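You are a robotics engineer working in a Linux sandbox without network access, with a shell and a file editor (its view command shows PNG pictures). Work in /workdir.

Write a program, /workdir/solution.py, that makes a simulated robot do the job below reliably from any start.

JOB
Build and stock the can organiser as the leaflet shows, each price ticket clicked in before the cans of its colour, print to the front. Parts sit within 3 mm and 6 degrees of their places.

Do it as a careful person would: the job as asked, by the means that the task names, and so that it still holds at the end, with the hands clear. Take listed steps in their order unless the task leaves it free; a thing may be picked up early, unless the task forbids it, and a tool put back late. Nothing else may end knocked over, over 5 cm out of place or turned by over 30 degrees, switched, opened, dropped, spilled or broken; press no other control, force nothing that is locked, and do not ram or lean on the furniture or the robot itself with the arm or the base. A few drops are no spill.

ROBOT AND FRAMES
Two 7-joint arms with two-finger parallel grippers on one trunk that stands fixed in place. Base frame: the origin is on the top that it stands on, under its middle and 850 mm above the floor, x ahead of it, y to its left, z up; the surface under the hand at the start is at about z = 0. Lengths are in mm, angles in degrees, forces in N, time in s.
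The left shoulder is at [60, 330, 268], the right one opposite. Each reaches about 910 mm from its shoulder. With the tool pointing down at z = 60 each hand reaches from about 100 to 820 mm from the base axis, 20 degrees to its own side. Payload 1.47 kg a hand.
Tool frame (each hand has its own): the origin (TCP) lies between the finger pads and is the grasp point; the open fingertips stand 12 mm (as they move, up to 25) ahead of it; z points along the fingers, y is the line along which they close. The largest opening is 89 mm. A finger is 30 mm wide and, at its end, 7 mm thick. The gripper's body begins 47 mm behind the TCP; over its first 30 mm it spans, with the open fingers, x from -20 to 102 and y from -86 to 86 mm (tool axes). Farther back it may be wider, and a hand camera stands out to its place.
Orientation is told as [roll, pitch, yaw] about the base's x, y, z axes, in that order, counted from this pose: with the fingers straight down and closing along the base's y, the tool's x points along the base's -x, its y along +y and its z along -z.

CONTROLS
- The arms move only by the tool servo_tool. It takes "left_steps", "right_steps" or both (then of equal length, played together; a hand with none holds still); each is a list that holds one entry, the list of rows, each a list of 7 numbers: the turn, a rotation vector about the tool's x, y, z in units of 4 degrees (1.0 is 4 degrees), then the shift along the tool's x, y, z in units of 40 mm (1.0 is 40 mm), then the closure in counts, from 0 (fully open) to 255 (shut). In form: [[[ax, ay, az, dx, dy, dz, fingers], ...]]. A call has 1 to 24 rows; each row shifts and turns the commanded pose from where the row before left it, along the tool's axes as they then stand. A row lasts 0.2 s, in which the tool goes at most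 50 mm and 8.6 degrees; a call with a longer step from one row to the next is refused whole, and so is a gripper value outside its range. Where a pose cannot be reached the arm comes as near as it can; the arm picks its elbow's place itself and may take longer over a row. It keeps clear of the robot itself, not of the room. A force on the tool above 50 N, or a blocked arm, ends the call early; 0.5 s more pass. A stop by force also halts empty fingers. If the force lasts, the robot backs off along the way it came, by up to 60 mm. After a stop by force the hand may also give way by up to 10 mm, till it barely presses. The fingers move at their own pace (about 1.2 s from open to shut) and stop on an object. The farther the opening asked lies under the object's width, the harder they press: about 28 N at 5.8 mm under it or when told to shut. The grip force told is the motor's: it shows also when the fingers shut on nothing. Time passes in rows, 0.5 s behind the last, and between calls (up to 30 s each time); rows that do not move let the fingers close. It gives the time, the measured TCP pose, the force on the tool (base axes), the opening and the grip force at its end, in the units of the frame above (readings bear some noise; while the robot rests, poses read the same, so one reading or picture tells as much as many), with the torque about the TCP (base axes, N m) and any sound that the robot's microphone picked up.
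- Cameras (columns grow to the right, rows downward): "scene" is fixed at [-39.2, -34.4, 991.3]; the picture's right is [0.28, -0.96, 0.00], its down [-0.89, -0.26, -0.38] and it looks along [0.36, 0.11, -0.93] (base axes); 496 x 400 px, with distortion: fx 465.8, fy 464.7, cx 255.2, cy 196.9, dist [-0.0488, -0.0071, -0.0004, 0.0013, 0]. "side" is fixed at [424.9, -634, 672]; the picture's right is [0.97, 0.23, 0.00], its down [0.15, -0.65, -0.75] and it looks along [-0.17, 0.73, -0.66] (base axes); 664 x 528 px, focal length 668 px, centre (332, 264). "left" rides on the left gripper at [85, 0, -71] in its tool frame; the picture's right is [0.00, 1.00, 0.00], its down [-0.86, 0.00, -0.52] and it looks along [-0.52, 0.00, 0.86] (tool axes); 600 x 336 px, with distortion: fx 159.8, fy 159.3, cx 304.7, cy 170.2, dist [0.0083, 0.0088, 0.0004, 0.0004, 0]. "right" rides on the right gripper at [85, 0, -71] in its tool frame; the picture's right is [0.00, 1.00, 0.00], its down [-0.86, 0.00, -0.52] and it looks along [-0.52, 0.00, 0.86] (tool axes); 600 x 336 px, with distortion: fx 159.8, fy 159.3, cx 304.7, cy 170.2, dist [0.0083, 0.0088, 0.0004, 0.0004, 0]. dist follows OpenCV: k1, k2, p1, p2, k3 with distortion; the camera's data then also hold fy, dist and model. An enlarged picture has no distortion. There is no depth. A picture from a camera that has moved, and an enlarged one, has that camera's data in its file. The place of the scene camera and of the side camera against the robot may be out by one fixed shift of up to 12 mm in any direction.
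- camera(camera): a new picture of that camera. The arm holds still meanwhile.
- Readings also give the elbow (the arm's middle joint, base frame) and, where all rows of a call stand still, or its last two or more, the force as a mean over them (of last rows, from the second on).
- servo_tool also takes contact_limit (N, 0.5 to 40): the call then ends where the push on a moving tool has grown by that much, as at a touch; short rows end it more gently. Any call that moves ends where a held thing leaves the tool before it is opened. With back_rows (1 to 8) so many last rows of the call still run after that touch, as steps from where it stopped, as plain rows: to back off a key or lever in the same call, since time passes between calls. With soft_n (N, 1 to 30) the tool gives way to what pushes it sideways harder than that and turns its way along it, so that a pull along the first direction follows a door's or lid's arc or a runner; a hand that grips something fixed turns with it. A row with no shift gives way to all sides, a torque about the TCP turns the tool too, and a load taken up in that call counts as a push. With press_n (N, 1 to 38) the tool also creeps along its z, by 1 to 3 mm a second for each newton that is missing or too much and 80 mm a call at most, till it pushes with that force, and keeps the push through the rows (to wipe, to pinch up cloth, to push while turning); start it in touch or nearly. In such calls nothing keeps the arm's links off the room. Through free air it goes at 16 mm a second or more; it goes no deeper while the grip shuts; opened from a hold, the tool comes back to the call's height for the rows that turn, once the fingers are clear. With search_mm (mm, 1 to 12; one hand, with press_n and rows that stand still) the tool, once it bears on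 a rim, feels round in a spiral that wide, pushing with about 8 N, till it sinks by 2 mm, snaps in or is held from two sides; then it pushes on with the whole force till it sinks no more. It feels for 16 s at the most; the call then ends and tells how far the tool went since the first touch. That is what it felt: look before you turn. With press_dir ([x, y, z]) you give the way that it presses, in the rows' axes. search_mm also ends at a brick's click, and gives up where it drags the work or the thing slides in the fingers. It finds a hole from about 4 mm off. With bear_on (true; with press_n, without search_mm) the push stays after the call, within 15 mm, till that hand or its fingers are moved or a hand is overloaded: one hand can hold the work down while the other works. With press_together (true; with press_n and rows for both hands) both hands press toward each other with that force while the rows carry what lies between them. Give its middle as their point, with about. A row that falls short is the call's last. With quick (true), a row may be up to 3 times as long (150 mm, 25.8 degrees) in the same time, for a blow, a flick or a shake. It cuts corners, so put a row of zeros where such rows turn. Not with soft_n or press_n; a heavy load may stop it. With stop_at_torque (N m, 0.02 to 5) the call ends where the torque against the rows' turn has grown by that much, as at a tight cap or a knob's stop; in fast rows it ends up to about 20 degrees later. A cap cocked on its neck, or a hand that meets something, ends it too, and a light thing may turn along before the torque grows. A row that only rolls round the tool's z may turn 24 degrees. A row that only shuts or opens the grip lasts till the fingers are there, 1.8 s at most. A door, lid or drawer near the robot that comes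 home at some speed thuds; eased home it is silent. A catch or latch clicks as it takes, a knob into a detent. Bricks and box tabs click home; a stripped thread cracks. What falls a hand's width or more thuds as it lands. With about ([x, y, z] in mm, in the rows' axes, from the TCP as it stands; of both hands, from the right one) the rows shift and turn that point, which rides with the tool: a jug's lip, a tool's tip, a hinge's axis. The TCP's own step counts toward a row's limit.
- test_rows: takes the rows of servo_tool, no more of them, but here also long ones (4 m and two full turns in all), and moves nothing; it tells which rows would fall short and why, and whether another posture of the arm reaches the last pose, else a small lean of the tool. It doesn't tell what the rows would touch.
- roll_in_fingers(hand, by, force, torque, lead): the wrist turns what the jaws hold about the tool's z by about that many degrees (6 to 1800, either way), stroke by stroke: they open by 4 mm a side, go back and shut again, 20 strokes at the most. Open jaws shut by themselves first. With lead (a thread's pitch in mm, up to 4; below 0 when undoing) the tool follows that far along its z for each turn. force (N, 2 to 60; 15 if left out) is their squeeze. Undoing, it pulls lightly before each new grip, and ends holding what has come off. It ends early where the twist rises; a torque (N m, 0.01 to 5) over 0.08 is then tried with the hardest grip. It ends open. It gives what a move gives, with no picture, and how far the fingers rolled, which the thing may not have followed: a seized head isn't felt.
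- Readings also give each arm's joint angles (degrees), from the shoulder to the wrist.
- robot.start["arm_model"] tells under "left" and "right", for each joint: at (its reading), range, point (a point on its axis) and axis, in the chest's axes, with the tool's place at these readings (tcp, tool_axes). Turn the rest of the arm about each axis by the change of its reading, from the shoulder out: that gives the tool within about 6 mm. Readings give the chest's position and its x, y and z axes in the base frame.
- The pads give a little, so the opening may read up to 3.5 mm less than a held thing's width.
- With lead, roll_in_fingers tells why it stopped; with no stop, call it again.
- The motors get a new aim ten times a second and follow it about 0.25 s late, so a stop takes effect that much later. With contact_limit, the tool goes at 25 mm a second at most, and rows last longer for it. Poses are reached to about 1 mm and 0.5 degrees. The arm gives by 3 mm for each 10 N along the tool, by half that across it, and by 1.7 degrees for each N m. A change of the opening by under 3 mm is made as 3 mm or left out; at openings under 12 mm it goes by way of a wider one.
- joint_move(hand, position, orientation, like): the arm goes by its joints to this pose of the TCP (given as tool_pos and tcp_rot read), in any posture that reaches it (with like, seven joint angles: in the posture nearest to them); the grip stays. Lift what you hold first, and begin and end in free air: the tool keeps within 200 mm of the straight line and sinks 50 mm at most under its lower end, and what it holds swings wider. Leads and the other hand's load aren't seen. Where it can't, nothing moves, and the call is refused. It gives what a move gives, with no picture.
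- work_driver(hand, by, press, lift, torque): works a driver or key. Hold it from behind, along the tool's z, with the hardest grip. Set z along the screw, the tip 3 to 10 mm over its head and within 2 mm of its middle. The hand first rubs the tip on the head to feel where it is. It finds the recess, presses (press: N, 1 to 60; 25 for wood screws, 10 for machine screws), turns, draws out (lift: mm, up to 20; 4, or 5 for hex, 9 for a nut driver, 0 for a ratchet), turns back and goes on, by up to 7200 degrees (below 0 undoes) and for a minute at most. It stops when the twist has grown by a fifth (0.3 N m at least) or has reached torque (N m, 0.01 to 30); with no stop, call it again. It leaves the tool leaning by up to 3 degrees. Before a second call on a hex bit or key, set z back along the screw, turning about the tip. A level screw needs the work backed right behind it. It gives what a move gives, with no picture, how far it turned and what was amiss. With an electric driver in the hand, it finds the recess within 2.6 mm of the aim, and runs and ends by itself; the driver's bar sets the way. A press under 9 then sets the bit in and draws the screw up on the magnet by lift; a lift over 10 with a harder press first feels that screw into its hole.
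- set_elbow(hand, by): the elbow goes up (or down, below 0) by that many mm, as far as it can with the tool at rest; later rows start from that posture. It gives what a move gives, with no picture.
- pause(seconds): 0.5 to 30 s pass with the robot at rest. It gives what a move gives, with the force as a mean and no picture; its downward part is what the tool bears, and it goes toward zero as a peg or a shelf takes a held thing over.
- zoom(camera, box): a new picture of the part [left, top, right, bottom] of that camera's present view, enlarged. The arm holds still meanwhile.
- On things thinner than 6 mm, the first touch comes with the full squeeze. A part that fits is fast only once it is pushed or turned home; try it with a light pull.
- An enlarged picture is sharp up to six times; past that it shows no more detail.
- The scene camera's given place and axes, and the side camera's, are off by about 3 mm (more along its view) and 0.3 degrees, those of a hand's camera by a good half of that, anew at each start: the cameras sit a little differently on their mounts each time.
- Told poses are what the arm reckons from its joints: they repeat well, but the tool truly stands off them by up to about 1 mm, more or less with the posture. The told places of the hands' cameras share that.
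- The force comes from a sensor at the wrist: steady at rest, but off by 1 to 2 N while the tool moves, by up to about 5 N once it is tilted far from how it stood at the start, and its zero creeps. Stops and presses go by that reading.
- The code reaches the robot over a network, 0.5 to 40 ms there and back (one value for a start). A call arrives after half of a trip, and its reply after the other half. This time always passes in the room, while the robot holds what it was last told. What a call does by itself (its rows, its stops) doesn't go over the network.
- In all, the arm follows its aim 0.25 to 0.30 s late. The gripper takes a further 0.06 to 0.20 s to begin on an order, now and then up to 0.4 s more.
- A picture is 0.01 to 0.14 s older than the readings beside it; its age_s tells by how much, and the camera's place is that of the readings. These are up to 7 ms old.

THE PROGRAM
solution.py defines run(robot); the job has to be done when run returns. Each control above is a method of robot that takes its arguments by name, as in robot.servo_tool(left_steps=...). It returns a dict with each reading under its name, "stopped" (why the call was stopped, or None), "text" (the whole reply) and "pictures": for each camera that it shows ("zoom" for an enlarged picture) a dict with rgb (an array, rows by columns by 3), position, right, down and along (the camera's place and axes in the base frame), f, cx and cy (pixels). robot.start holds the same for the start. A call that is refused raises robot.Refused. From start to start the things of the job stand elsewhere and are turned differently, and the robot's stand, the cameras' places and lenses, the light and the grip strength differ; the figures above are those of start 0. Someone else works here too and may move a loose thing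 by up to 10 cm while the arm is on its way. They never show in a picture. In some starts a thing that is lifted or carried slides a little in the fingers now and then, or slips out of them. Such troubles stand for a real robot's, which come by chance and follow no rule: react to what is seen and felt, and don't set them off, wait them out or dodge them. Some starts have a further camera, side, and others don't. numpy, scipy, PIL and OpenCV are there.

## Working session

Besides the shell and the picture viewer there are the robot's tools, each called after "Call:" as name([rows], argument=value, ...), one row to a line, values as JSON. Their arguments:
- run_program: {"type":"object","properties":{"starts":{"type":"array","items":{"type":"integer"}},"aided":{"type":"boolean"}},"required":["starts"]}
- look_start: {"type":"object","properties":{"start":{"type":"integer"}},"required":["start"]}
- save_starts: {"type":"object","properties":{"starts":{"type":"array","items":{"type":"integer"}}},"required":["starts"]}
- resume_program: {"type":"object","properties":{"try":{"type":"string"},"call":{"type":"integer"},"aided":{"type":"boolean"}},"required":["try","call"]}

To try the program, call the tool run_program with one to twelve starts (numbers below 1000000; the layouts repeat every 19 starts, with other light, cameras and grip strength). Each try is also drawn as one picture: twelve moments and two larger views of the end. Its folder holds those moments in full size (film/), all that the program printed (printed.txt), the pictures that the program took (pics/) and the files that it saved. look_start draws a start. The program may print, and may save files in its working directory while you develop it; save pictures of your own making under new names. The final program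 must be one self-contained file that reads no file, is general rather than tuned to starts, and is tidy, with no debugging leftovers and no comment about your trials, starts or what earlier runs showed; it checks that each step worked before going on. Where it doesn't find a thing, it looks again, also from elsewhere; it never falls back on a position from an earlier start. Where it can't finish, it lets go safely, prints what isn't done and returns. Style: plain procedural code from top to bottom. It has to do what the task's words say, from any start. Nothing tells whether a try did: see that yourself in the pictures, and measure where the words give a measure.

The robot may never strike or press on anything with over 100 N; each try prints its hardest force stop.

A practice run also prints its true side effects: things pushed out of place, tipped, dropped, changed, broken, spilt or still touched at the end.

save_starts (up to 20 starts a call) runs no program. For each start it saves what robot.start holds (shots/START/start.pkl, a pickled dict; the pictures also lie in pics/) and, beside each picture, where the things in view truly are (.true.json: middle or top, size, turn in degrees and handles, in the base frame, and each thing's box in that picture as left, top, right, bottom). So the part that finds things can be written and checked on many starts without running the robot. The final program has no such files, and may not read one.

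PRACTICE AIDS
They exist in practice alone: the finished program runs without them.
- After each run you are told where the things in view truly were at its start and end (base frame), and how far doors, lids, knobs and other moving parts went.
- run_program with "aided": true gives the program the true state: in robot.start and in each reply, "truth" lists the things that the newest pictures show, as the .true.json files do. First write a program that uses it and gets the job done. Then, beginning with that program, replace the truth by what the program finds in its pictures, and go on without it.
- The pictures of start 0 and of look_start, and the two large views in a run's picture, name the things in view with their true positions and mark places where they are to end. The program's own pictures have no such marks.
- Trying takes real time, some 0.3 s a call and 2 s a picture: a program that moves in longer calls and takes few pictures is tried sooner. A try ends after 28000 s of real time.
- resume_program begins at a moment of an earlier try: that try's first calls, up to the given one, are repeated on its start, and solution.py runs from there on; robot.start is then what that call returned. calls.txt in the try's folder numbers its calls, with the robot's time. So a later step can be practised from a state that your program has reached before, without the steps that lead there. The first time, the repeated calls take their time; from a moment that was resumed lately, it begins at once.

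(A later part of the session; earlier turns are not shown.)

```bash
cd /workdir && ls && cat build.sh && wc -l src/*.py && cat src/a_model.py
```

```text
build.sh
dev
mont.py
pics
runs
shots
solution.py
src
src_bak_024
start0
v
zm.py
#!/bin/bash
# build.sh [final]
cd /workdir
if [ "$1" = final ]; then cat src/[a-e]_*.py | grep -v '# DEV$' > solution.py
else cat src/[a-e]_*.py src/z_dev.py > solution.py; fi
python3 -c "import ast;ast.parse(open('solution.py').read())" && wc -l solution.py
  374 src/a_model.py
  419 src/b_plan.py
  126 src/c_move.py
  462 src/d_see.py
  628 src/e_job.py
   47 src/z_dev.py
 2056 total
"""Build and stock the can organiser.

Lengths are in mm and angles in degrees. A pose is a 4 x 4 matrix in the robot's base frame.
A part's own frame lies in the middle of its body's lower face, x along its width and z up.
"""
from functools import lru_cache
from itertools import islice, product
from types import SimpleNamespace

import cv2
import numpy as np
from scipy.ndimage import gaussian_filter
from scipy.optimize import least_squares
from scipy.spatial.distance import cdist
from scipy.spatial.transform import Rotation

HANDS = ("left", "right")
PLATES = ("tall stop", "low stop", "divider")

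# Width, thickness and height of each body, the cut at its top corners, and where its tabs are.
SIZES = {"tall stop": (52, 4, 75), "low stop": (52, 4, 40), "divider": (140, 4, 55),
         "ticket": (47.8, 7.4, 30), "can": (53, 53, 111)}
CORNER_CUTS = {"tall stop": 8, "low stop": 8, "divider": 15, "ticket": 1}
TABS = {"tall stop": (0,), "low stop": (0,), "divider": (-40, 40), "ticket": (0,), "can": ()}
TAB_WIDTH, TAB_DEPTH = 24, 10
SLOT_SIZE = (24.6, 4.6)
# A ticket's label: width, lower and upper edge. A can's rim: radii. Its pull tab: size and middle.
LABEL = (40.2, 2.8, 23.4)
RIM_RADII = (21, 21.4, 21.8, 22.2, 22.6)
PULL_TAB = ((13.4, 24), (0, -6.2, 108.7))
# Weights on red, green and blue that make a thing of each colour stand out from grey.
TINTS = {"red": (1, -0.5, -0.5), "green": (-0.7, 1, -0.3), "blue": (-0.8, 0, 0.8),
         "orange": (0.7, 0, -0.7), "white": (0.33, 0.33, 0.33), "black": (-0.33, -0.33, -0.33)}

# The organiser's base: x runs from its front edge to the back, y to the left.
BASE_SIZE = (190, 226, 18)
LANES = {"black": 66, "orange": 0, "blue": -66}
# The leaflet's steps in order: kind of part, colour, and x, y and yaw of its place on the base.
LEAFLET = (
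    [("tall stop", "red", 62, y, -90) for y in (0, -66, 66)]
    + [("low stop", "green", -54, y, -90) for y in (-66, 0, 66)]
    + [("divider", "white", 8, y, 0) for y in (-99, -33, 33, 99)]
    + [("can", colour, 31.5, LANES[colour], 0) for colour in ("orange", "blue", "black")]
    + [("can", colour, -23.6, LANES[colour], 0) for colour in ("orange", "blue", "black")]
    + [("ticket", colour, -80, LANES[colour], -90) for colour in ("blue", "orange", "black")])

# The rack that the plates come in, and the tray with the cans and tickets.
CARRIER_TOP = 16
RACK_SLOTS = ([("tall stop", "red", -58, y, -90) for y in (-72, 0, 72)]
              + [("low stop", "green", -103, y, -90) for y in (-72, 0, 72)]
              + [("divider", "white", 47, y, 0) for y in (-84, -28, 28, 84)])
TICKET_PITCH = 72

# Furniture and goods to keep clear of, as two corners of a box, counted from the rack's middle.
KEEP_OUT = [
    ((-148, 193, 0), (400, 253, 1000)),      # side frame of the shelf
    ((-198, 173, 0), (-143, 273, 180)),      # packets that hang on it
    ((-800, 305, 0), (400, 400, 1000)),      # curtain
    ((322, -1200, 0), (420, 253, 1000)),     # back rail and wall
    ((-5, -1200, 0), (330, -665, 280)),      # bottles
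    ((-125, -1200, 0), (0, -720, 135)),      # other cans
    ((147, -505, 0), (330, 0, 60)),          # the leaning leaflet, in steps
    ((175, -505, 0), (330, 0, 130)),
    ((210, -505, 0), (330, 0, 200)),
    ((245, -505, 0), (330, 0, 275))]
# Room to leave to the furniture and to the idle arm: as wanted, and at the least.
MARGINS = ((15, 22), (3, 18))

# The arms: shoulder, step from each joint to the next, joint ranges, and capsules round the links
# of the left arm (link, two ends in that link's frame, radius). The right arm is its mirror image.
SHOULDERS = {"left": (60, 330, 268), "right": (60, -330, 268)}
JOINT_STEPS = [(0, 0, 0), (0, 0, 0), (0, 0, 293), (52.5, 0, 0), (-77.5, 0, 342.5), (0, 0, 0),
               (-76, 0, 97)]
TOOL_LENGTH = 149.9
JOINT_LOW = np.array([-170, -110, -150, 15, -130, -60, -171])
JOINT_HIGH = np.array([170, 110, 150, 176, 130, 150, 171])
# A posture in which the arm is at ease, and how far each joint may be from it where the hands meet.
EASY_JOINTS = np.array([35, -5, -15, 110, 0, 70, 0])
EASY_SPAN = np.array([75, 45, 80, 48, 100, 52, 160])
LINK_CAPSULES = [
    (0, (0, 0, -100), (0, 0, 0), 50), (0, (0, 10, 0), (0, -50, 0), 50),
    (1, (0, -85, 0), (0, -85, 90), 52), (1, (0, -85, 100), (0, 0, 130), 50),
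    (1, (0, 0, 130), (0, 0, 200), 48),
    (2, (0, 0, -93), (52, 0, 0), 48), (2, (52, 0, 0), (52, 30, 0), 48),
    (3, (0, 75, 0), (-67, 70, 57), 48), (3, (-77, 70, 67), (-77, 0, 77), 46),
    (3, (-77, 0, 77), (-77, 0, 177), 46),
    (4, (0, 0, -165), (0, 55, -75), 40), (4, (0, 55, -75), (0, 70, 0), 34),
    (5, (0, 40, 0), (0, -10, 0), 40), (5, (0, 0, 0), (-76, 0, 5), 42),
    (5, (-76, 0, -5), (-76, 0, 95), 42)]
FULL_GAP, GAP_PER_COUNT, SHUT = 88.7, 0.348, 255
# How far a held part may have slid down in the fingers.
SAG = 20


# ---------------------------------------------------------------------------------------------
# Poses

def shift(x=0.0, y=0.0, z=0.0):
    pose = np.eye(4)
    pose[:3, 3] = x, y, z
    return pose


def turn(axis, degrees):
    pose = np.eye(4)
    pose[:3, :3] = Rotation.from_euler(axis, degrees, degrees=True).as_matrix()
    return pose


def upright(x, y, z, yaw=0.0):
    return shift(x, y, z) @ turn("z", yaw)


def nudge(values):
    """The pose for a shift (three numbers) and a rotation vector in degrees (three more)."""
    pose = shift(*values[:3])
    pose[:3, :3] = Rotation.from_rotvec(np.radians(values[3:6])).as_matrix()
    return pose


def inverse(pose):
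    return np.linalg.inv(pose)


def transform(pose, points):
    """Points carried by a pose, or by each of a stack of poses."""
    rotation = np.swapaxes(pose[..., :3, :3], -1, -2)
    return np.asarray(points, float) @ rotation + pose[..., None, :3, 3]


def yaw_of(pose):
    return np.degrees(np.arctan2(pose[..., 1, 0], pose[..., 0, 0]))


def wrapped(degrees):
    return (np.asarray(degrees) + 180) % 360 - 180


def unit(vectors):
    return vectors / np.linalg.norm(vectors, axis=-1, keepdims=True)


def tilt_of(pose):
    return np.degrees(np.arccos(np.clip(pose[2, 2], -1, 1)))


def levelled(pose):
    return upright(*pose[:3, 3], yaw_of(pose))


def apart(a, b):
    """Distance and angle between two poses."""
    angle = Rotation.from_matrix(a[:3, :3].T @ b[:3, :3]).magnitude()
    return np.linalg.norm(a[:3, 3] - b[:3, 3]), np.degrees(angle)


DOWN = turn("y", 180)


# ---------------------------------------------------------------------------------------------
# Kinematics

def link_frames(hand, joints):
    """Poses of the seven links and the tool, for each row of joint angles."""
    angles = np.radians(np.atleast_2d(joints))
    frame, frames = shift(*SHOULDERS[hand]), []
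    for i, step in enumerate(JOINT_STEPS):
        a, b = (2, 0) if i % 2 else (0, 1) if hand == "right" else (1, 0)
        link = np.tile(shift(*step), (len(angles), 1, 1))
        link[:, a, a] = link[:, b, b] = np.cos(angles[:, i])
        link[:, b, a] = np.sin(angles[:, i])
        link[:, a, b] = -link[:, b, a]
        frame = frame @ link
        frames.append(frame)
    frames.append(frame @ shift(z=TOOL_LENGTH) @ np.diag([-1, -1, 1, 1]))
    return np.stack(frames, 1)


def follow(hand, joints, goals, rounds):
    """Bring each posture to its goal pose by least joint motion, as the servo does.

    Returns the joint angles, whether the goal was reached, and how far from singular the arm is.
    """
    joints = np.array(joints, float)
    lever, side = 300.0, 1 if hand == "right" else -1
    for _ in range(rounds + 1):
        frames = link_frames(hand, joints)
        tool = frames[:, 7]
        axes = side * frames[:, :7, :3, 2]
        axes[:, 1::2] = frames[:, 1:7:2, :3, 1]
        arms = (tool[:, None, :3, 3] - frames[:, :7, :3, 3]) / lever
        jacobian = np.concatenate([np.cross(axes, arms), axes], 2)
        twist = Rotation.from_matrix(goals[..., :3, :3] @ np.swapaxes(tool[:, :3, :3], 1, 2))
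        error = np.c_[(goals[..., :3, 3] - tool[:, :3, 3]) / lever, twist.as_rotvec()]
        square = np.swapaxes(jacobian, 1, 2) @ jacobian
        step = (jacobian @ np.linalg.solve(square + 1e-3 * np.eye(6), error[..., None]))[..., 0]
        joints += np.degrees(step / np.maximum(1, 2 * np.abs(step).max(1, keepdims=True)))
    agility = np.sqrt(np.abs(np.linalg.eigvalsh(square)[:, 0]))
    return joints, np.abs(error).max(1) < 2e-3, agility


def in_range(joints):
    return ((joints > JOINT_LOW) & (joints < JOINT_HIGH)).all(-1)


def solve_arm(hand, seeds, goals):
    """Postures near the seeds that reach the goals, and whether they do so within the joints' ranges."""
    spins = yaw_of(inverse(link_frames(hand, seeds)[:, 7]) @ goals)
    seeds = seeds + np.outer(spins if hand == "right" else -spins, np.eye(7)[6])
    joints, reached, _ = follow(hand, seeds, goals, 18)
    return wrapped(joints), reached & in_range(wrapped(joints))


def postures(hand, goal, count=28):
    """Joint angles that reach a pose, with the elbow in many different places."""
    rng = np.random.default_rng(0)
    wrist = transform(goal, [(0, 0, -240)])[0] - SHOULDERS[hand]
    heading = np.degrees(np.arctan2(wrist[1], wrist[0])) * (1 if hand == "right" else -1)
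    swing = np.linspace(-110, 110, count)
    seeds = np.tile([heading, 0, 0, 115, 0, 70, 0], (count, 1)).astype(float)
    seeds[:, 0] += swing
    seeds[:, 1] += rng.uniform(-50, 40, count)
    seeds[:, 2] -= swing * rng.uniform(0.3, 1.1, count)
    joints, reached = solve_arm(hand, seeds, goal)
    return joints[reached]


# ---------------------------------------------------------------------------------------------
# Clearance: the robot is a set of balls, everything else a set of boxes and upright cylinders

@lru_cache(None)
def ball_row(start, end, radius, spacing):
    count = int(np.ceil(np.linalg.norm(np.subtract(end, start)) / spacing)) + 1
    return np.c_[np.linspace(start, end, count), np.full(count, radius)]


def link_balls(hand, frames, links=range(6)):
    """Centres and radii of the balls round these links, for each posture."""
    mirror = (1, 1 if hand == "left" else -1, 1)
    rows = [(link, ball_row(start, end, radius, 40))
            for link, start, end, radius in LINK_CAPSULES if link in links]
    centres = [transform(frames[:, link], balls[:, :3] * mirror) for link, balls in rows]
    return np.concatenate(centres, 1), np.concatenate([balls[:, 3] for _, balls in rows])


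def fingertip(gap):
    """How far the fingertips stand ahead of the TCP at this opening."""
    return 24.5 - 12.5 * (max(gap - 25, 0) / 64) ** 2


@lru_cache(None)
def tool_balls(gap):
    """Balls round the gripper and its camera, in the tool's frame."""
    tip, half = fingertip(gap), gap / 2
    rows = [ball_row((0, -34, -66), (0, 34, -66), 19, 17),
            ball_row((0, -26, -90), (0, 26, -90), 27, 26),
            ball_row((0, -14, -120), (0, 14, -120), 38, 28),
            ball_row((0, 0, -150), (0, 0, -200), 42, 50),
            ball_row((-42, 0, -93), (-42, 0, -106), 16, 13),
            ball_row((40, 0, -100), (78, 0, -88), 14, 19),
            ball_row((88, 0, -78), (97, 0, -84), 17, 10)]
    for side in (-1, 1):
        pad, rib = side * (half + 3.3), side * (half + 8.5)
        for z in (tip - 3.3, tip - 13, tip - 24):
            rows.append(ball_row((-12.7, pad, z), (12.7, pad, z), 3.3, 6.5))
        for z in (tip - 11, tip - 22):
            rows.append(ball_row((-5, rib, z), (5, rib, z), 4, 10))
        rows.append(ball_row((0, side * (half + 8), -24), (0, side * (34 + 0.43 * gap), -45), 15, 14))
    return np.concatenate(rows)


def profile(kind):
    """The corners round the face of a plate or ticket, with its tabs."""
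    half, height, cut = SIZES[kind][0] / 2, SIZES[kind][2], CORNER_CUTS[kind]
    corners = [(half, 0), (half, height - cut), (half - cut, height),
               (cut - half, height), (-half, height - cut), (-half, 0)]
    for tab in TABS[kind]:
        left, right = tab - TAB_WIDTH / 2, tab + TAB_WIDTH / 2
        corners += [(left, 0), (left, -TAB_DEPTH), (right, -TAB_DEPTH), (right, 0)]
    return np.insert(np.array(corners, float), 1, 0, axis=1)


def load_balls(kind, in_hand):
    """Balls round a held part, in the tool's frame."""
    if kind == "can":
        foot = [(20 * np.cos(angle), 20 * np.sin(angle), 6, 6.5) for angle in np.radians(range(0, 360, 45))]
        balls = np.r_[foot, ball_row((0, 0, 27), (0, 0, 80), 26.5, 27)] - (0, 0, SAG, 0)
    else:
        end, low = SIZES[kind][0] / 2 - 4, 4 - TAB_DEPTH - SAG
        balls = np.r_[ball_row((-end, 0, low), (end, 0, low), 4, 15), np.insert(profile(kind)[:6], 3, 2, axis=1)]
    return np.c_[transform(in_hand, balls[:, :3]), balls[:, 3]]


def block(pose, size, radius=0.0):
    """An obstacle that stands on a pose, with its upright edges rounded by the radius."""
    half = np.array(size, float) / 2
    centre = pose @ shift(z=half[2])
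    return SimpleNamespace(inward=inverse(centre), half=half - (radius, radius, 0), radius=radius,
                           middle=centre[:3, 3], extent=np.abs(centre[:3, :3]) @ half)


def box(low, high):
    middle = np.add(low, high) / 2
    return block(shift(middle[0], middle[1], low[2]), np.subtract(high, low))


def part_block(part, spread=0.0):
    width, thickness, height = SIZES[part.kind]
    radius = spread + (width / 2 if part.kind == "can" else 0)
    return block(part.pose, (width + 2 * spread, thickness + 2 * spread, height), radius)


def stand_blocks():
    """The table top, the camera mast with its foot, and the arms' pedestals."""
    found = [box((-900, -1500, -100), (1200, 1500, 0)),
             box((-110, -28, 0), (65, 28, 105)), block(shift(), (92, 92, 95), 46),
             block(shift(12, -4, 100) @ turn("y", -15.3), (70, 70, 900), 35)]
    for x, y, _ in SHOULDERS.values():
        found += [block(shift(x, y), (130, 130, 168), 65), block(shift(x, y), (150, 150, 30), 75)]
    return found


def obstacles(cell, without=None, spread=0.0):
    """The robot's stand, the furniture and the things of the job, as far as they are known."""
    found = stand_blocks() + [box(cell.anchor + low - cell.margins[0], cell.anchor + high + cell.margins[0])
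                              for low, high in KEEP_OUT if cell.anchor is not None]
    if cell.base is not None:
        found.append(block(cell.base @ shift(z=-BASE_SIZE[2]), BASE_SIZE))
    return found + [part_block(part, spread) for part in cell.parts if part is not without]


def gaps(blocks, centres, radii):
    """For each set of balls, its gap to each of the obstacles, up to 60 mm."""
    found = np.full((len(centres), len(blocks)), 60.0)
    low, high = (centres - radii[:, None]).min((0, 1)), (centres + radii[:, None]).max((0, 1))
    for i, item in enumerate(blocks):
        if (np.abs(np.clip(item.middle, low, high) - item.middle) - item.extent).max() > 60:
            continue
        x, y, z = (np.abs(transform(item.inward, centres.reshape(-1, 3))) - item.half).T
        flat = (np.sqrt(np.maximum(x, 0) ** 2 + np.maximum(y, 0) ** 2)
                + np.minimum(np.maximum(x, y), 0) - item.radius)
        gap = np.sqrt(np.maximum(flat, 0) ** 2 + np.maximum(z, 0) ** 2) + np.minimum(np.maximum(flat, z), 0)
        found[:, i] = np.minimum((gap.reshape(len(centres), -1) - radii).min(1), 60)
    return found


def tool_gaps(blocks, poses, balls):
    return gaps(blocks, transform(poses, balls[:, :3]), balls[:, 3])


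def arm_gaps(blocks, hand, joints, idle):
    """For each posture, the arm's gaps to the obstacles, to its own shoulder and to the idle arm."""
    frames = link_frames(hand, joints)
    centres, radii = link_balls(hand, frames, range(1, 6))
    body = tool_balls(50)
    body = body[body[:, 3] > 10]
    whole = np.concatenate([centres, transform(frames[:, 7], body[:, :3])], 1)
    sizes = np.r_[radii, body[:, 3]]
    other_arm = (cdist(whole.reshape(-1, 3), idle[:, :3]) - idle[:, 3]).min(1).reshape(len(whole), -1)
    shoulder, shoulder_radii = link_balls(hand, frames, (0, 1))
    wrist = len(link_balls(hand, frames[:1], (1, 2, 3))[1]) + 2
    own = np.linalg.norm(whole[:, wrist:, None] - shoulder[:, None], axis=3) - shoulder_radii
    return np.c_[gaps(blocks, centres, radii), (own.min(2) - sizes[wrist:]).min(1) - 10,
                 (other_arm - sizes).min(1)]


def arm_as_balls(cell, hand, joints):
    """An idle arm as balls, with the room that the robot keeps round it."""
    frames = link_frames(hand, joints)
    centres, radii = link_balls(hand, frames)
    balls = tool_balls(FULL_GAP)
    balls = balls[balls[:, 3] > 10]
    centres = np.r_[centres[0], transform(frames[0, 7], balls[:, :3])]
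    return np.c_[centres, np.r_[radii, balls[:, 3]] + cell.margins[1]]
```

```bash
cd /workdir && cat src/b_plan.py
```

```text
# ---------------------------------------------------------------------------------------------
# Planning

def other(hand):
    return "left" if hand == "right" else "right"


def travel_time(a, b):
    change = np.abs(a - b)
    return (change.max(-1) + 0.15 * change.sum(-1)) / 60


def route(cell, hand, start, goal):
    """Postures to pass on the way to the goal, each reached by a straight joint move, or None."""
    held = cell.held[hand]
    blocks = obstacles(cell, held and held.part, spread=12)
    idle = arm_as_balls(cell, other(hand), joints_of(cell, other(hand)))
    balls = tool_balls(round(float(reading(cell, hand, "finger_gap"))))
    if held:
        balls = np.r_[balls, load_balls(held.part.kind, held.in_hand)]

    def spare(joints):
        tools = link_frames(hand, joints)[:, 7]
        return np.c_[tool_gaps(blocks, tools, balls) - 8, arm_gaps(blocks, hand, joints, idle) - 15]

    def free(a, b):
        joints = np.linspace(a, b, int(np.abs(a - b).max() / 3) + 3)
        allowed = np.minimum(spare(joints[[0, -1]]).min(0), 0) - 2
        return all((spare(some) > allowed).all() for some in (joints[1::5], joints))

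    if free(start, goal):
        return [goal]
    rng = np.random.default_rng(0)
    share = rng.uniform(0, 1, (400, 1))
    stops = start + share * (goal - start) + rng.normal(size=(400, 7)) * rng.uniform(4, 35, (400, 1))
    for end in (start, goal):
        raised = np.array([shift(z=z) for z in (40, 90, 150)]) @ link_frames(hand, end)[0, 7]
        stops = np.r_[stops, follow(hand, [end] * 3, raised, 8)[0]]
    stops = stops[in_range(stops) & (link_frames(hand, stops)[:, 7, 2, 2] < -0.5)]
    stops = stops[spare(stops).min(1) > 8]
    stops = stops[np.argsort(travel_time(start, stops) + travel_time(stops, goal))][:120]
    from_start, to_goal = [], []
    for stop in stops:
        first, second = free(start, stop), free(stop, goal)
        if first and second:
            return [stop, goal]
        from_start += [stop] * first
        to_goal += [stop] * second
    pairs = sorted(((a, b) for a in from_start for b in to_goal), key=lambda pair: travel_time(*pair))
    return next(([a, b, goal] for a, b in pairs[:120] if free(a, b)), None)


def stances(blocks, hand, idle, pose, offset):
    """Postures this far off a pose from which the servo can go straight to it, with costs."""
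    top = joints = postures(hand, shift(*offset) @ pose)
    fine, cost = np.ones(len(top), bool), np.zeros(len(top))
    for rest in np.linspace(offset, 0, int(np.ceil(np.linalg.norm(offset) / 45)) + 1):
        if not fine.any():
            return top[:0], cost[:0]
        joints, reached, agility = follow(hand, joints, shift(*rest) @ pose, 3)
        room = arm_gaps(blocks, hand, joints, idle).min(1)
        fine &= reached & in_range(joints) & (room > 6) & (agility > 0.06)
        margin = np.minimum(joints - JOINT_LOW, JOINT_HIGH - joints).min(1)
        cost = np.maximum(cost, np.maximum(45 - room, 0) ** 2 / 150 + np.maximum(0.2 - agility, 0) * 40
                          + np.maximum(8 - margin, 0) / 4 + np.abs(joints[:, [2, 4]]).sum(1) / 90)
    return top[fine], cost[fine]


def rest_posture(cell, hand):
    """A high posture as far out as there is room, with the bulge of the shoulder turned to the back."""
    blocks = obstacles(cell)
    joints = np.array([(85, -8, heading - 85, 85, 0, 95, -130) for heading in range(-25, 30, 5)], float)
    frames = link_frames(hand, joints)
    room = np.minimum(gaps(blocks, *link_balls(hand, frames, range(2, 6))),
                      tool_gaps(blocks, frames[:, 7], tool_balls(FULL_GAP))).min(1)
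    return joints[np.argmax(np.minimum(room, 50))]


def grasp(kind, spin, lean):
    """The tool's pose in the part's frame, leaning about the line along which the fingers close."""
    if kind == "ticket":
        # By its two ends, and a little to the front, where the dividers leave room.
        hold = upright(0, -4, SIZES[kind][2] + 2, spin + 90)
    else:
        hold = upright(0, 0, SIZES[kind][2] - 14, spin)
    return hold @ turn("y", lean) @ DOWN @ shift(z=-10)


def leans(kind):
    sizes = (7, 10, 14, 20, 30) if kind == "ticket" else (15, 30, 45)
    return [0] + [side * size for size in sizes for side in (1, -1)]


def all_grasps(kind):
    """Every way to hold a plate or ticket, each with a cost: by its faces from any side, or by two edges."""
    width, thickness, height = SIZES[kind]
    found = [(grasp(kind, spin, lean), abs(lean) / 5) for lean in leans(kind) for spin in (0, 180)]
    sides = ([(x, height - 14, 0) for x in {0, *TABS[kind]}] + [(x, 0, 180) for x in TABS[kind]]
             + [(side * (width / 2 - 14), height / 2, side * 90) for side in (1, -1)])
    for (x, z, side), lean, spin, back in product(sides, (0, 25, -25, 45, -45), (0, 180), (10, 21)):
        tool = shift(x, 0, z) @ turn("y", side + lean) @ turn("z", spin) @ DOWN @ shift(z=-back)
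        found.append((tool, abs(lean) / 5 + back / 3))
    levels, spins = ([height / 2], (0, 180)) if kind == "divider" else ((2, 15, height - 12), (90, -90))
    for z, face, spin, lean, depth in product(levels, (90, -90), spins, (0, 15, -15, 35, -35), (thickness / 2, 10)):
        tips = shift(z=z) @ turn("x", face) @ turn("z", spin) @ shift(z=depth) @ turn("y", lean)
        back = fingertip(grip_width(kind, tips)) + 15 * np.sin(np.radians(abs(lean))) + 0.4
        found.append((tips @ shift(z=-back), abs(lean) / depth + 12 - depth / 2))
    palm = tool_balls(FULL_GAP)[tool_balls(FULL_GAP)[:, 2] < -50]
    room = tool_gaps([block(shift(), SIZES[kind])], np.array([tool for tool, _ in found]), palm)[:, 0]
    return [option for option, free in zip(found, room) if free > 3]


def grip_width(kind, tool):
    """How wide a part is between the fingers, given the tool's pose in its frame."""
    return SIZES[kind][np.argmax(np.abs(tool[:3, 1]))]


def open_gap(width):
    return width + (18 if width < 9 else 11)


def release_gap(width):
    return width + (12 if width < 9 else 6)


def held_part(part, tool):
    return SimpleNamespace(part=part, in_hand=inverse(tool), width=grip_width(part.kind, tool))


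def stands(part):
    return tilt_of(part.pose) < 8


def grasp_frame(part):
    """A part that nearly stands straight, or nearly lies flat, is taken as if it did so exactly."""
    if stands(part):
        return levelled(part.pose)
    slant = np.degrees(np.cross(part.pose[:3, 1], (0, 0, np.sign(part.pose[2, 1]))))
    middle = shift(*transform(part.pose, [(0, 0, SIZES[part.kind][2] / 2)])[0])
    return middle @ nudge([0, 0, 0, *slant * (np.linalg.norm(slant) < 5)]) @ inverse(middle) @ part.pose


def carry_height(cell, part):
    """How far a part is lifted to pass over everything between its two places."""
    tallest = max(SIZES[item.kind][2] for item in cell.parts
                  if item.kind != "can" or part.kind in ("can", "ticket"))
    return tallest + SAG + 4 + (0 if part.kind == "can" else TAB_DEPTH)


def spins_of(kind):
    return np.arange(0, 360, 7.5 if kind == "can" else 180)


def way_in(tools):
    """The steepest direction from which the open fingers can slide over a part."""
    closing = tools[..., :3, 1]
    return unit((0, 0, 1) - closing * closing[..., 2:])


def room_for(blocks, tools, gap, distances=(0, 12, 30, 60)):
    """The room that the open hand has at these distances on its way in to each of the poses."""
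    poses = np.tile(tools, (len(distances), 1, 1, 1))
    poses[..., :3, 3] += np.multiply.outer(distances, way_in(tools))
    return tool_gaps(blocks, poses.reshape(-1, 4, 4), tool_balls(gap)).min(1).reshape(-1, len(tools)).min(0)


def untried(cell, hand, joints):
    """Which of these postures are unlike those that have failed."""
    return np.array([all(np.abs(posture - failed).max() > 12 for failed in cell.failed[hand]) for posture in joints], bool)


def stances_over(cell, hand, part, tool, room):
    """Postures over a pose of the tool that have not failed before: rows of joint angles and cost."""
    idle = arm_as_balls(cell, other(hand), cell.rest[other(hand)])
    joints, cost = stances(obstacles(cell, part), hand, idle, tool, (0, 0, carry_height(cell, part)))
    return np.c_[joints, cost + max(9 - room, 0) ** 2 / 5][untried(cell, hand, joints)]


def stations(cell, hand, part, tools, gap, wanted=()):
    """Ways to stand over these poses of the tool, one for each spin of a part: spin, posture and cost."""
    spins, room = spins_of(part.kind), room_for(obstacles(cell, part), tools, gap)
    chosen, found = [], []
    for i in np.argsort(-room):
        distinct = all(abs(wrapped(spins[i] - spin)) > 25 for spin in chosen)
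        if room[i] > 1.5 and (distinct or spins[i] % 180 in wanted):
            chosen.append(spins[i])
            found += [(spins[i], *row) for row in stances_over(cell, hand, part, tools[i], room[i])]
    return np.reshape(found, (-1, 9))


def turning_cost(kind, angles):
    """Plates and cans look the same when turned half round, but a ticket is printed on one face only."""
    if kind == "ticket":
        return (angles % 360 != 0) * 1e6
    return (angles % 180 != 0) * 20


def new_plan(part, hand, tool, posture, cost):
    return SimpleNamespace(part=part, hand=hand, grasp=tool, posture=posture, cost=cost, stopover=None)


def plan_transfer(cell, part, seat, deeper=0):
    """Choose the hand, the grasp and the posture for taking a part that is to go to a pose, or None."""
    best = None
    for lean in leans(part.kind):
        grasps = shift(z=-deeper) @ np.array([grasp(part.kind, spin, lean) for spin in spins_of(part.kind)])
        width = grip_width(part.kind, grasps[0])
        for hand in sorted(HANDS, key=lambda name: name != cell.active):
            effort = abs(lean) / 5 + (hand != cell.active) * 3
            if best and best.cost < effort + 9:
                continue
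            puts = stations(cell, hand, part, seat @ grasps, release_gap(width))
            if not len(puts):
                continue
            picks = stations(cell, hand, part, grasp_frame(part) @ grasps, open_gap(width), puts[:, 0] % 180)
            if not len(picks):
                continue
            cost = (effort + turning_cost(part.kind, picks[:, None, 0] - puts[:, 0])
                    + (picks[:, 8] + travel_time(joints_of(cell, hand), picks[:, 1:8]))[:, None]
                    + puts[:, 8] + travel_time(picks[:, None, 1:8], puts[:, 1:8]))
            i, j = np.unravel_index(np.argmin(cost), cost.shape)
            if cost[i, j] < (best.cost if best else 1e3):
                tool = shift(z=-deeper) @ grasp(part.kind, picks[i, 0], lean)
                best = new_plan(part, hand, tool, picks[i, 1:8], cost[i, j])
                best.lean, best.put, best.spin = lean, puts[j, 1:8], picks[i, 0] - puts[j, 0]  # DEV
    return best


def plan_delivery(cell, hand, held, seat):
    """The spin that a held part will have at a pose, the posture over it and the cost, or None."""
    kind = held.part.kind
    tools = np.array([seat @ turn("z", spin) @ inverse(held.in_hand) for spin in spins_of(kind)])
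    if tilt_of(tools[0] @ DOWN) > 50:
        return None
    puts = stations(cell, hand, held.part, tools, release_gap(held.width), wanted=[0])
    cost = puts[:, 8] + turning_cost(kind, puts[:, 0]) + travel_time(joints_of(cell, hand), puts[:, 1:8])
    if not len(puts) or cost.min() > 1e3:
        return None
    best = puts[np.argmin(cost)]
    return SimpleNamespace(spin=best[0], posture=best[1:8], cost=cost.min())


def hands_clear(kind, giving, taking):
    """Whether one hand can take a part by one grasp while the other holds it by another."""
    a = tool_balls(release_gap(grip_width(kind, giving)))
    b = tool_balls(open_gap(grip_width(kind, taking)))
    gap = cdist(transform(giving, a[:, :3]), transform(taking, b[:, :3])) - a[:, 3:] - b[:, 3]
    return gap.min() > 4 and gap[a[:, 3] > 10][:, b[:, 3] > 10].min() > 30


def hand_overs(kind, tool):
    """How often a part that is held by this grasp has to change hands before it is held from the top."""
    if tilt_of(tool @ DOWN) < 50:
        return 0
    tops = [shift(x) @ grasp(kind, spin, lean) for x in TABS[kind] for spin in (0, 180) for lean in (0, 25, -25)]
    return 1 if any(hands_clear(kind, tool, top) for top in tops) else 2


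def plan_pick_up(cell, part, seat):
    """Choose the hand, the grasp and the posture for picking up a plate or ticket however it lies, or None."""
    if part.kind == "can":
        return None
    blocks, pose = obstacles(cell, part), grasp_frame(part)
    lowest = transform(pose, profile(part.kind))[:, 2].min() - abs(pose[2, 1]) * SIZES[part.kind][1] / 2
    floor = block(shift(*pose[:2, 3], min(lowest, CARRIER_TOP) - 50), (400, 400, 50))
    options = []
    for tool, cost in all_grasps(part.kind):
        tilt, gap = tilt_of(pose @ tool @ DOWN), open_gap(grip_width(part.kind, tool))
        if tilt < 62 and room_for(blocks + [floor], (pose @ tool)[None], gap)[0] > 0.5:
            room = room_for(blocks, (pose @ tool)[None], gap, (6, 18, 36, 60))[0]
            options.append((cost + tilt / 8 + 10 * hand_overs(part.kind, tool), tool, room))
    best = None
    for (effort, tool, room), hand in product(sorted(options, key=lambda option: option[0]), HANDS):
        if best and best.cost < effort + 3:
            break
        if hand_overs(part.kind, tool) == 0 and not plan_delivery(cell, hand, held_part(part, tool), seat):
            effort += 12
        for row in stances_over(cell, hand, part, pose @ tool, room):
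            if not best or effort + row[7] < best.cost:
                best = new_plan(part, hand, tool, row[:7], effort + row[7])
                best.lean = "fallen", tilt_of(pose @ tool @ DOWN), hand_overs(part.kind, tool), grip_width(part.kind, tool), room, len(options)  # DEV
    return best


def strain(joints):
    return np.abs((joints - EASY_JOINTS) / EASY_SPAN).max(1)


def plan_meeting(cell, part, grasps):
    """Where in the air both hands can hold a part by these grasps: its pose, and the postures to start from."""
    left, right = grasps["left"], grasps["right"]
    across = unit(right[:3, 2] - left[:3, 2])
    ahead = unit(np.cross(left[:3, 2] + 0.01 * left[:3, 0], across))
    middle = shift(*(left[:3, 3] + right[:3, 3]) / 2)
    middle[:3, :3] = np.transpose([ahead, across, np.cross(ahead, across)])
    rng = np.random.default_rng(0)
    draws = rng.uniform((300, -130, 270, -45, -65, -50), (450, 130, 430, 45, 65, 50), (1200, 6))
    poses = np.array([nudge(draw) for draw in draws]) @ inverse(middle)
    blocks, strains = obstacles(cell, part), np.zeros(len(poses))
    for hand in HANDS:
        tools = poses @ grasps[hand]
        joints, reached = solve_arm(hand, np.tile(EASY_JOINTS, (len(poses), 1)), tools @ shift(z=-35))
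        free = tool_gaps(blocks, tools, tool_balls(FULL_GAP)).min(1) > 25
        strains = np.maximum(strains, np.where(reached & free, strain(joints), np.inf))
    for pose in poses[np.argsort(strains)[:min(15, np.sum(strains < 1.3))]]:
        idle, starts = arm_as_balls(cell, other(cell.active), cell.rest[other(cell.active)]), {}
        for hand in (cell.active, other(cell.active)):
            tool = pose @ grasps[hand]
            joints, cost = stances(blocks, hand, idle, tool, -70 * tool[:3, 2])
            usable = (strain(joints) < 1) & untried(cell, hand, joints)
            if not usable.any():
                break
            starts[hand] = joints[usable][np.argmin(cost[usable])]
            idle = arm_as_balls(cell, hand, follow(hand, [starts[hand]], tool, 6)[0][0])
        if len(starts) == 2:
            log(cell, "  meeting", strains.min(), pose, starts["left"], starts["right"])  # DEV
            return pose, starts
    log(cell, "  no meeting", strains.min())  # DEV
    return None


def plan_hand_over(cell, seat):
    """The grasp with which the other hand is to take over the held part, and where they meet, or None."""
    held, taker = cell.held[cell.active], other(cell.active)
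    kind, giving, options = held.part.kind, inverse(held.in_hand), []
    for taking, cost in all_grasps(kind) if kind != "can" else ():
        if hands_clear(kind, giving, taking):
            delivery = plan_delivery(cell, taker, held_part(held.part, taking), seat)
            options.append((cost + (delivery.cost if delivery else 60 + 20 * abs(hand_overs(kind, taking) - 1)), taking))
    log(cell, "  hand-over options", len(options), sorted(option[0] for option in options)[:3])  # DEV
    for _, taking in sorted(options, key=lambda option: option[0])[:20]:
        meeting = plan_meeting(cell, held.part, {cell.active: giving, taker: taking})
        if meeting:
            return SimpleNamespace(grasp=taking, pose=meeting[0], postures=meeting[1])
    return None


def seat_pose(base, step):
    _, _, x, y, yaw = LEAFLET[step]
    return base @ upright(x, y, 0, yaw)


def spare_parts(cell, step):
    """The loose parts that would do for a step: those that lie about, then the farthest first."""
    def order(part):
        distance = apart(part.pose, cell.base)[0]
        return stands(part) and distance > 120, -distance

    parts = [part for part in cell.parts if part.step is None and (part.kind, part.colour) == LEAFLET[step][:2]]
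    return sorted(parts, key=order)


def imagine(cell, **changes):
    return SimpleNamespace(**{**vars(cell), **changes})


def free_slots(cell, part):
    """The places in the rack or on the tray where such a part has stood, and none stands now."""
    others = [item.pose for item in cell.parts if item is not part]
    return [slot for kind, slot in cell.vacated
            if kind == part.kind and all(apart(slot, pose)[0] > 35 for pose in others)]


def stopovers(cell, part, seat):
    """The free slots from which a part could be taken to its seat."""
    for slot, spin in product(free_slots(cell, part), (0, 180) if part.kind == "ticket" else (0,)):
        moved = SimpleNamespace(kind=part.kind, pose=slot @ turn("z", spin))
        later = imagine(cell, parts=[moved if item is part else item for item in cell.parts])
        if plan_transfer(later, moved, seat):
            yield moved.pose


def plan_stopover(cell, part, seat):
    """Plan to bring a part to a slot from which it can be taken to its seat, or None."""
    for slot in stopovers(cell, part, seat):
        plan = plan_transfer(cell, part, slot)
        if plan:
            plan.stopover = slot
            return plan
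    return None


def plan_step(cell, step):
    """Plan the next move for a step, with as much room to the furniture as can be had, or None."""
    seat = seat_pose(cell.base, step)
    for planners in ((plan_transfer, plan_stopover), (plan_pick_up,)):
        for cell.margins, planner, part in product(MARGINS, planners, spare_parts(cell, step)):
            plan = (planner if stands(part) else plan_pick_up)(cell, part, seat)
            if plan:
                return plan
    return None


def hardest_step(cell, base, limit):
    """The cost of the hardest outer part that is still to come, were the base at this pose."""
    worst = 0
    for step in reversed(range(len(LEAFLET))):
        kind, _, _, y, _ = LEAFLET[step]
        spare = [part for part in spare_parts(cell, step) if stands(part)][-1:]
        if spare and kind != "can" and abs(y) >= 66 and worst < limit:
            built = [SimpleNamespace(kind=LEAFLET[i][0], pose=seat_pose(base, i)) for i in range(step)]
            plan = plan_transfer(imagine(cell, base=base, parts=built + spare), spare[0], seat_pose(base, step))
            worst = max(worst, plan.cost if plan else np.inf)
    return worst


def best_slide(cell):
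    """How far ahead the base has to be slid so that the hands can reach all of its places."""
    best, lowest = 0, np.inf
    for distance in (0, 25, -25, 45, -45, 70, 100):
        if lowest < 22 or abs(distance) > 45 and lowest < np.inf:
            break
        cost = hardest_step(cell, shift(distance) @ cell.base, lowest - 4)
        if cost < lowest - 4:
            best, lowest = distance, cost
        log(cell, "   slide", distance, cost)  # DEV
    return best
```

```bash
cd /workdir && cat src/c_move.py && cat dev/x_drop2.py && cat src/z_dev.py
```

```text
# ---------------------------------------------------------------------------------------------
# Moving

def call(cell, control, **arguments):
    """Use one of the robot's controls and keep its readings."""
    reply = getattr(cell.robot, control)(**arguments)
    cell.readings.update(reply)
    cell.heard += [sound for sound in ("snap", "thud") if sound in str(reply.get("heard"))]
    for hand, held in cell.held.items():
        if held:
            held.part.pose = tool_pose(cell, hand) @ held.in_hand
    return reply


def reading(cell, hand, name):
    return np.array(cell.readings[f"{hand}_{name}"], float)


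def joints_of(cell, hand):
    return reading(cell, hand, "joint angles")


def tool_pose(cell, hand):
    return shift(*reading(cell, hand, "tool_pos")) @ turn("xyz", reading(cell, hand, "tcp_rot")) @ DOWN


def holds(cell, hand):
    return reading(cell, hand, "finger_gap") > 1.5


def counts_for(gap):
    return int(np.clip(round((FULL_GAP - gap) / GAP_PER_COUNT), 0, SHUT))


def servo_rows(cell, hand, rows, **options):
    """Play rows of turn and shift with the fingers as last ordered. Returns why they were stopped."""
    rows = [[*map(float, row), cell.counts[hand]] for row in rows]
    for first in range(0, len(rows), 24):
        reply = call(cell, "servo_tool", **{f"{hand}_steps": [rows[first:first + 24]]}, **options)
        if reply["stopped"]:
            cell.aim[hand] = tool_pose(cell, hand)
            return reply["stopped"]
    return None


def servo(cell, hand, *legs, **options):
    """Move in straight lines. Each leg is a pose and the length of a row on the way to it."""
    rows = []
    for goal, stride in legs:
        step = inverse(cell.aim[hand]) @ goal
        twist = Rotation.from_matrix(step[:3, :3]).as_rotvec()
        distance, angle = apart(cell.aim[hand], goal)
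        count = int(np.ceil(max(distance / stride, angle / 8, 1)))
        for i in range(count):
            along = Rotation.from_rotvec(-twist * i / count).apply(step[:3, 3])
            rows.append(np.r_[np.degrees(twist) / 4, along / 40] / count)
        cell.aim[hand] = goal
    return servo_rows(cell, hand, rows, **options)


def set_fingers(cell, hand, gap):
    if cell.counts[hand] != counts_for(gap):
        cell.counts[hand] = counts_for(gap)
        servo_rows(cell, hand, [np.zeros(6)])


def travel(cell, hand, goal):
    """Bring an arm to a posture on a way that is clear. Returns why it was stopped."""
    corners = route(cell, hand, joints_of(cell, hand), goal)
    if corners is None:
        log(cell, "NO WAY", hand, joints_of(cell, hand), goal)  # DEV
        return "no clear way"
    # Only on short moves does the arm surely keep to the straight line between two postures.
    stops = [joints_of(cell, hand)]
    for corner in corners:
        places = link_frames(hand, np.linspace(stops[-1], corner, 9))[:, 7, :3, 3]
        length = np.linalg.norm(np.diff(places, axis=0), axis=1).sum()
        count = int(max(length / 230, np.abs(corner - stops[-1])[:6].max() / 50)) + 1
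        stops += list(np.linspace(stops[-1], corner, count + 1)[1:])
    for joints in stops[1:]:
        pose = link_frames(hand, joints)[0, 7]
        angles = Rotation.from_matrix((pose @ DOWN)[:3, :3]).as_euler("xyz", degrees=True)
        try:
            reply = call(cell, "joint_move", hand=hand, position=pose[:3, 3].tolist(),
                         orientation=angles.tolist(), like=joints.tolist())
        except cell.robot.Refused as refusal:
            log(cell, "REFUSED", hand, joints, str(refusal)[:200])  # DEV
            return str(refusal)
        cell.aim[hand] = tool_pose(cell, hand) if reply["stopped"] else pose
        if reply["stopped"] or np.abs(joints_of(cell, hand) - joints)[4:].max() > 60:
            return reply["stopped"] or "the arm took another posture"
    return None


def arrive(cell, hand, posture):
    """Travel to a posture, and note it as one to avoid if that fails. Returns whether the arm is there."""
    stopped = travel(cell, hand, posture)
    if stopped and (not cell.held[hand] or holds(cell, hand)):
        cell.failed[hand].append(posture)
    return not stopped


def take_turn(cell, hand):
    """Make room for this arm by sending the other one to its rest."""
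    if np.abs(joints_of(cell, other(hand)) - cell.rest[other(hand)]).max() > 5:
        stopped = travel(cell, other(hand), cell.rest[other(hand)])
        if stopped:
            raise RuntimeError(f"the {other(hand)} arm cannot get out of the way: {stopped}")
        cell.rest[other(hand)] = joints_of(cell, other(hand))
    cell.active = hand


def hover(cell, hand, poses):
    """Bring a hand to the one of these poses that is easiest to take. Returns whether it did."""
    take_turn(cell, hand)
    blocks = obstacles(cell)
    idle = arm_as_balls(cell, other(hand), joints_of(cell, other(hand)))
    options = []
    for pose in poses:
        if tool_gaps(blocks, pose[None], tool_balls(FULL_GAP)).min() > 10:
            joints, cost = stances(blocks, hand, idle, pose, (0, 0, 0))
            options += zip(cost + travel_time(joints_of(cell, hand), joints), joints)
    options.sort(key=lambda option: option[0])
    return any(travel(cell, hand, joints) is None for _, joints in options[:3])


_deliver = deliver
_todo = {}
def deliver(cell, step, stopover):
    if _todo.pop(step, None):
        rng = _todo["rng"]; hand = cell.active; part = cell.held[hand].part; over = cell.aim[hand]
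        h = rng.uniform(0, 55)
        off = part.pose[:3, 1] * rng.uniform(1.5, 3.5) * rng.choice([-1, 1]) + part.pose[:3, 0] * rng.normal() * 1.5
        servo(cell, hand, (shift(*off) @ shift(z=-h) @ over, 30))
        set_fingers(cell, hand, open_gap(cell.held[hand].width) + 4)
        servo(cell, hand, (over, 30))
        set_fingers(cell, hand, 0)
        log(cell, "FORCED DROP from", carry_height(cell, part) - h, off)
    return _deliver(cell, step, stopover)


def run(robot):
    cell = new_cell(robot)
    try:
        survey(cell)
        rng = _todo["rng"] = np.random.default_rng(int(abs(cell.corrections["left"][0, 3]) * 1000))
        for step in (rng.integers(0, 3), rng.integers(3, 6), rng.integers(6, 10), rng.integers(16, 19)):
            _todo[int(step)] = True
        build(cell, 10)
        make_room(cell)
        inspect(cell, PLATES)
        for step in (16, 17, 18):
            for _ in range(8):
                if step in open_steps(cell):
                    try_step(cell, step)
    except (RuntimeError, robot.Refused) as trouble:
        print("Stopped:", trouble)
        set_down(cell)
    for hand in cell.rest:
        travel(cell, hand, cell.rest[hand])
    print("open", open_steps(cell))
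    log(cell, "end", _time.time() - _T0)


import time as _time
_T0 = _time.time()
def _fmt(x):
    if isinstance(x, np.ndarray) and x.shape == (4, 4):
        return "<%.1f %.1f %.1f|%.1f>" % (*x[:3, 3], yaw_of(x))
    if isinstance(x, np.ndarray) and x.ndim == 0: x = float(x)
    if isinstance(x, (np.ndarray, list, tuple)):
        return "(" + " ".join(_fmt(v) for v in x) + ")"
    if isinstance(x, (float, np.floating)):
        return ("%.2f" if abs(x) < 1 else "%.1f") % x
    return str(x)
def log(cell, *items, verbose=False):
    with open("log.txt", "a") as f:
        f.write("%4.0f #%d v%d %s%s\n" % (cell.readings["t"], _N[0], len(_V) - 1, "~" if verbose else "", " ".join(_fmt(x) for x in items)))
def heard(cell):
    return {k: v for k, v in cell.readings.items() if "sound" in k or "heard" in k}
def truth(cell, part, pose=None):
    things = cell.readings.get("truth")
    if not things: return ""
    things = things["things"] if isinstance(things, dict) else things
    c = transform(part.pose if pose is None else pose, [(0, 0, (SIZES[part.kind][2] - (0 if part.kind == "can" else TAB_DEPTH)) / 2)])[0]
    t = min(things, key=lambda t: np.linalg.norm(t["centre"] - c))
    d = np.round(t["centre"] - c, 1)
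    if np.linalg.norm(d) > 45: return ""
    return "true d%s yaw %d tilt %s" % (_fmt(d), (t["yaw"] - yaw_of(part.pose if pose is None else pose) + 90) % 180 - 90, t.get("tilt"))
_N = [0]
_call = call
def call(cell, control, **arguments):
    reply = _call(cell, control, **arguments)
    _N[0] += 1
    with open("replies.txt", "a") as f:
        f.write("#%d %s %s\n%s\n" % (_N[0], control, str(arguments)[:420], reply["text"][:1500]))
    if reply["stopped"] and ("contact_limit" not in arguments or "held" in reply["stopped"]): log(cell, "STOP", control, reply["stopped"][:110], verbose="it sank" in reply["stopped"])
    if reply.get("heard") not in (None, "snap"): log(cell, "HEARD", reply["heard"])
    return reply
import pickle as _pickle, copy as _copy, sys as _sys
_V = []
_look = look
def look(cell, camera, pose=None, size=None):
    view = _look(cell, camera, pose, size)
    state = _copy.deepcopy({k: v for k, v in vars(cell).items() if k not in ("robot", "readings")})
    state["readings"] = {k: v for k, v in cell.readings.items() if k != "pictures"}
    _V.append(dict(state=state, camera=camera, why=_sys._getframe(1).f_code.co_name, covers=list(view.covers)))
    with open("views.pkl", "ab") as f: _pickle.dump(_V[-1], f)
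    return view
```

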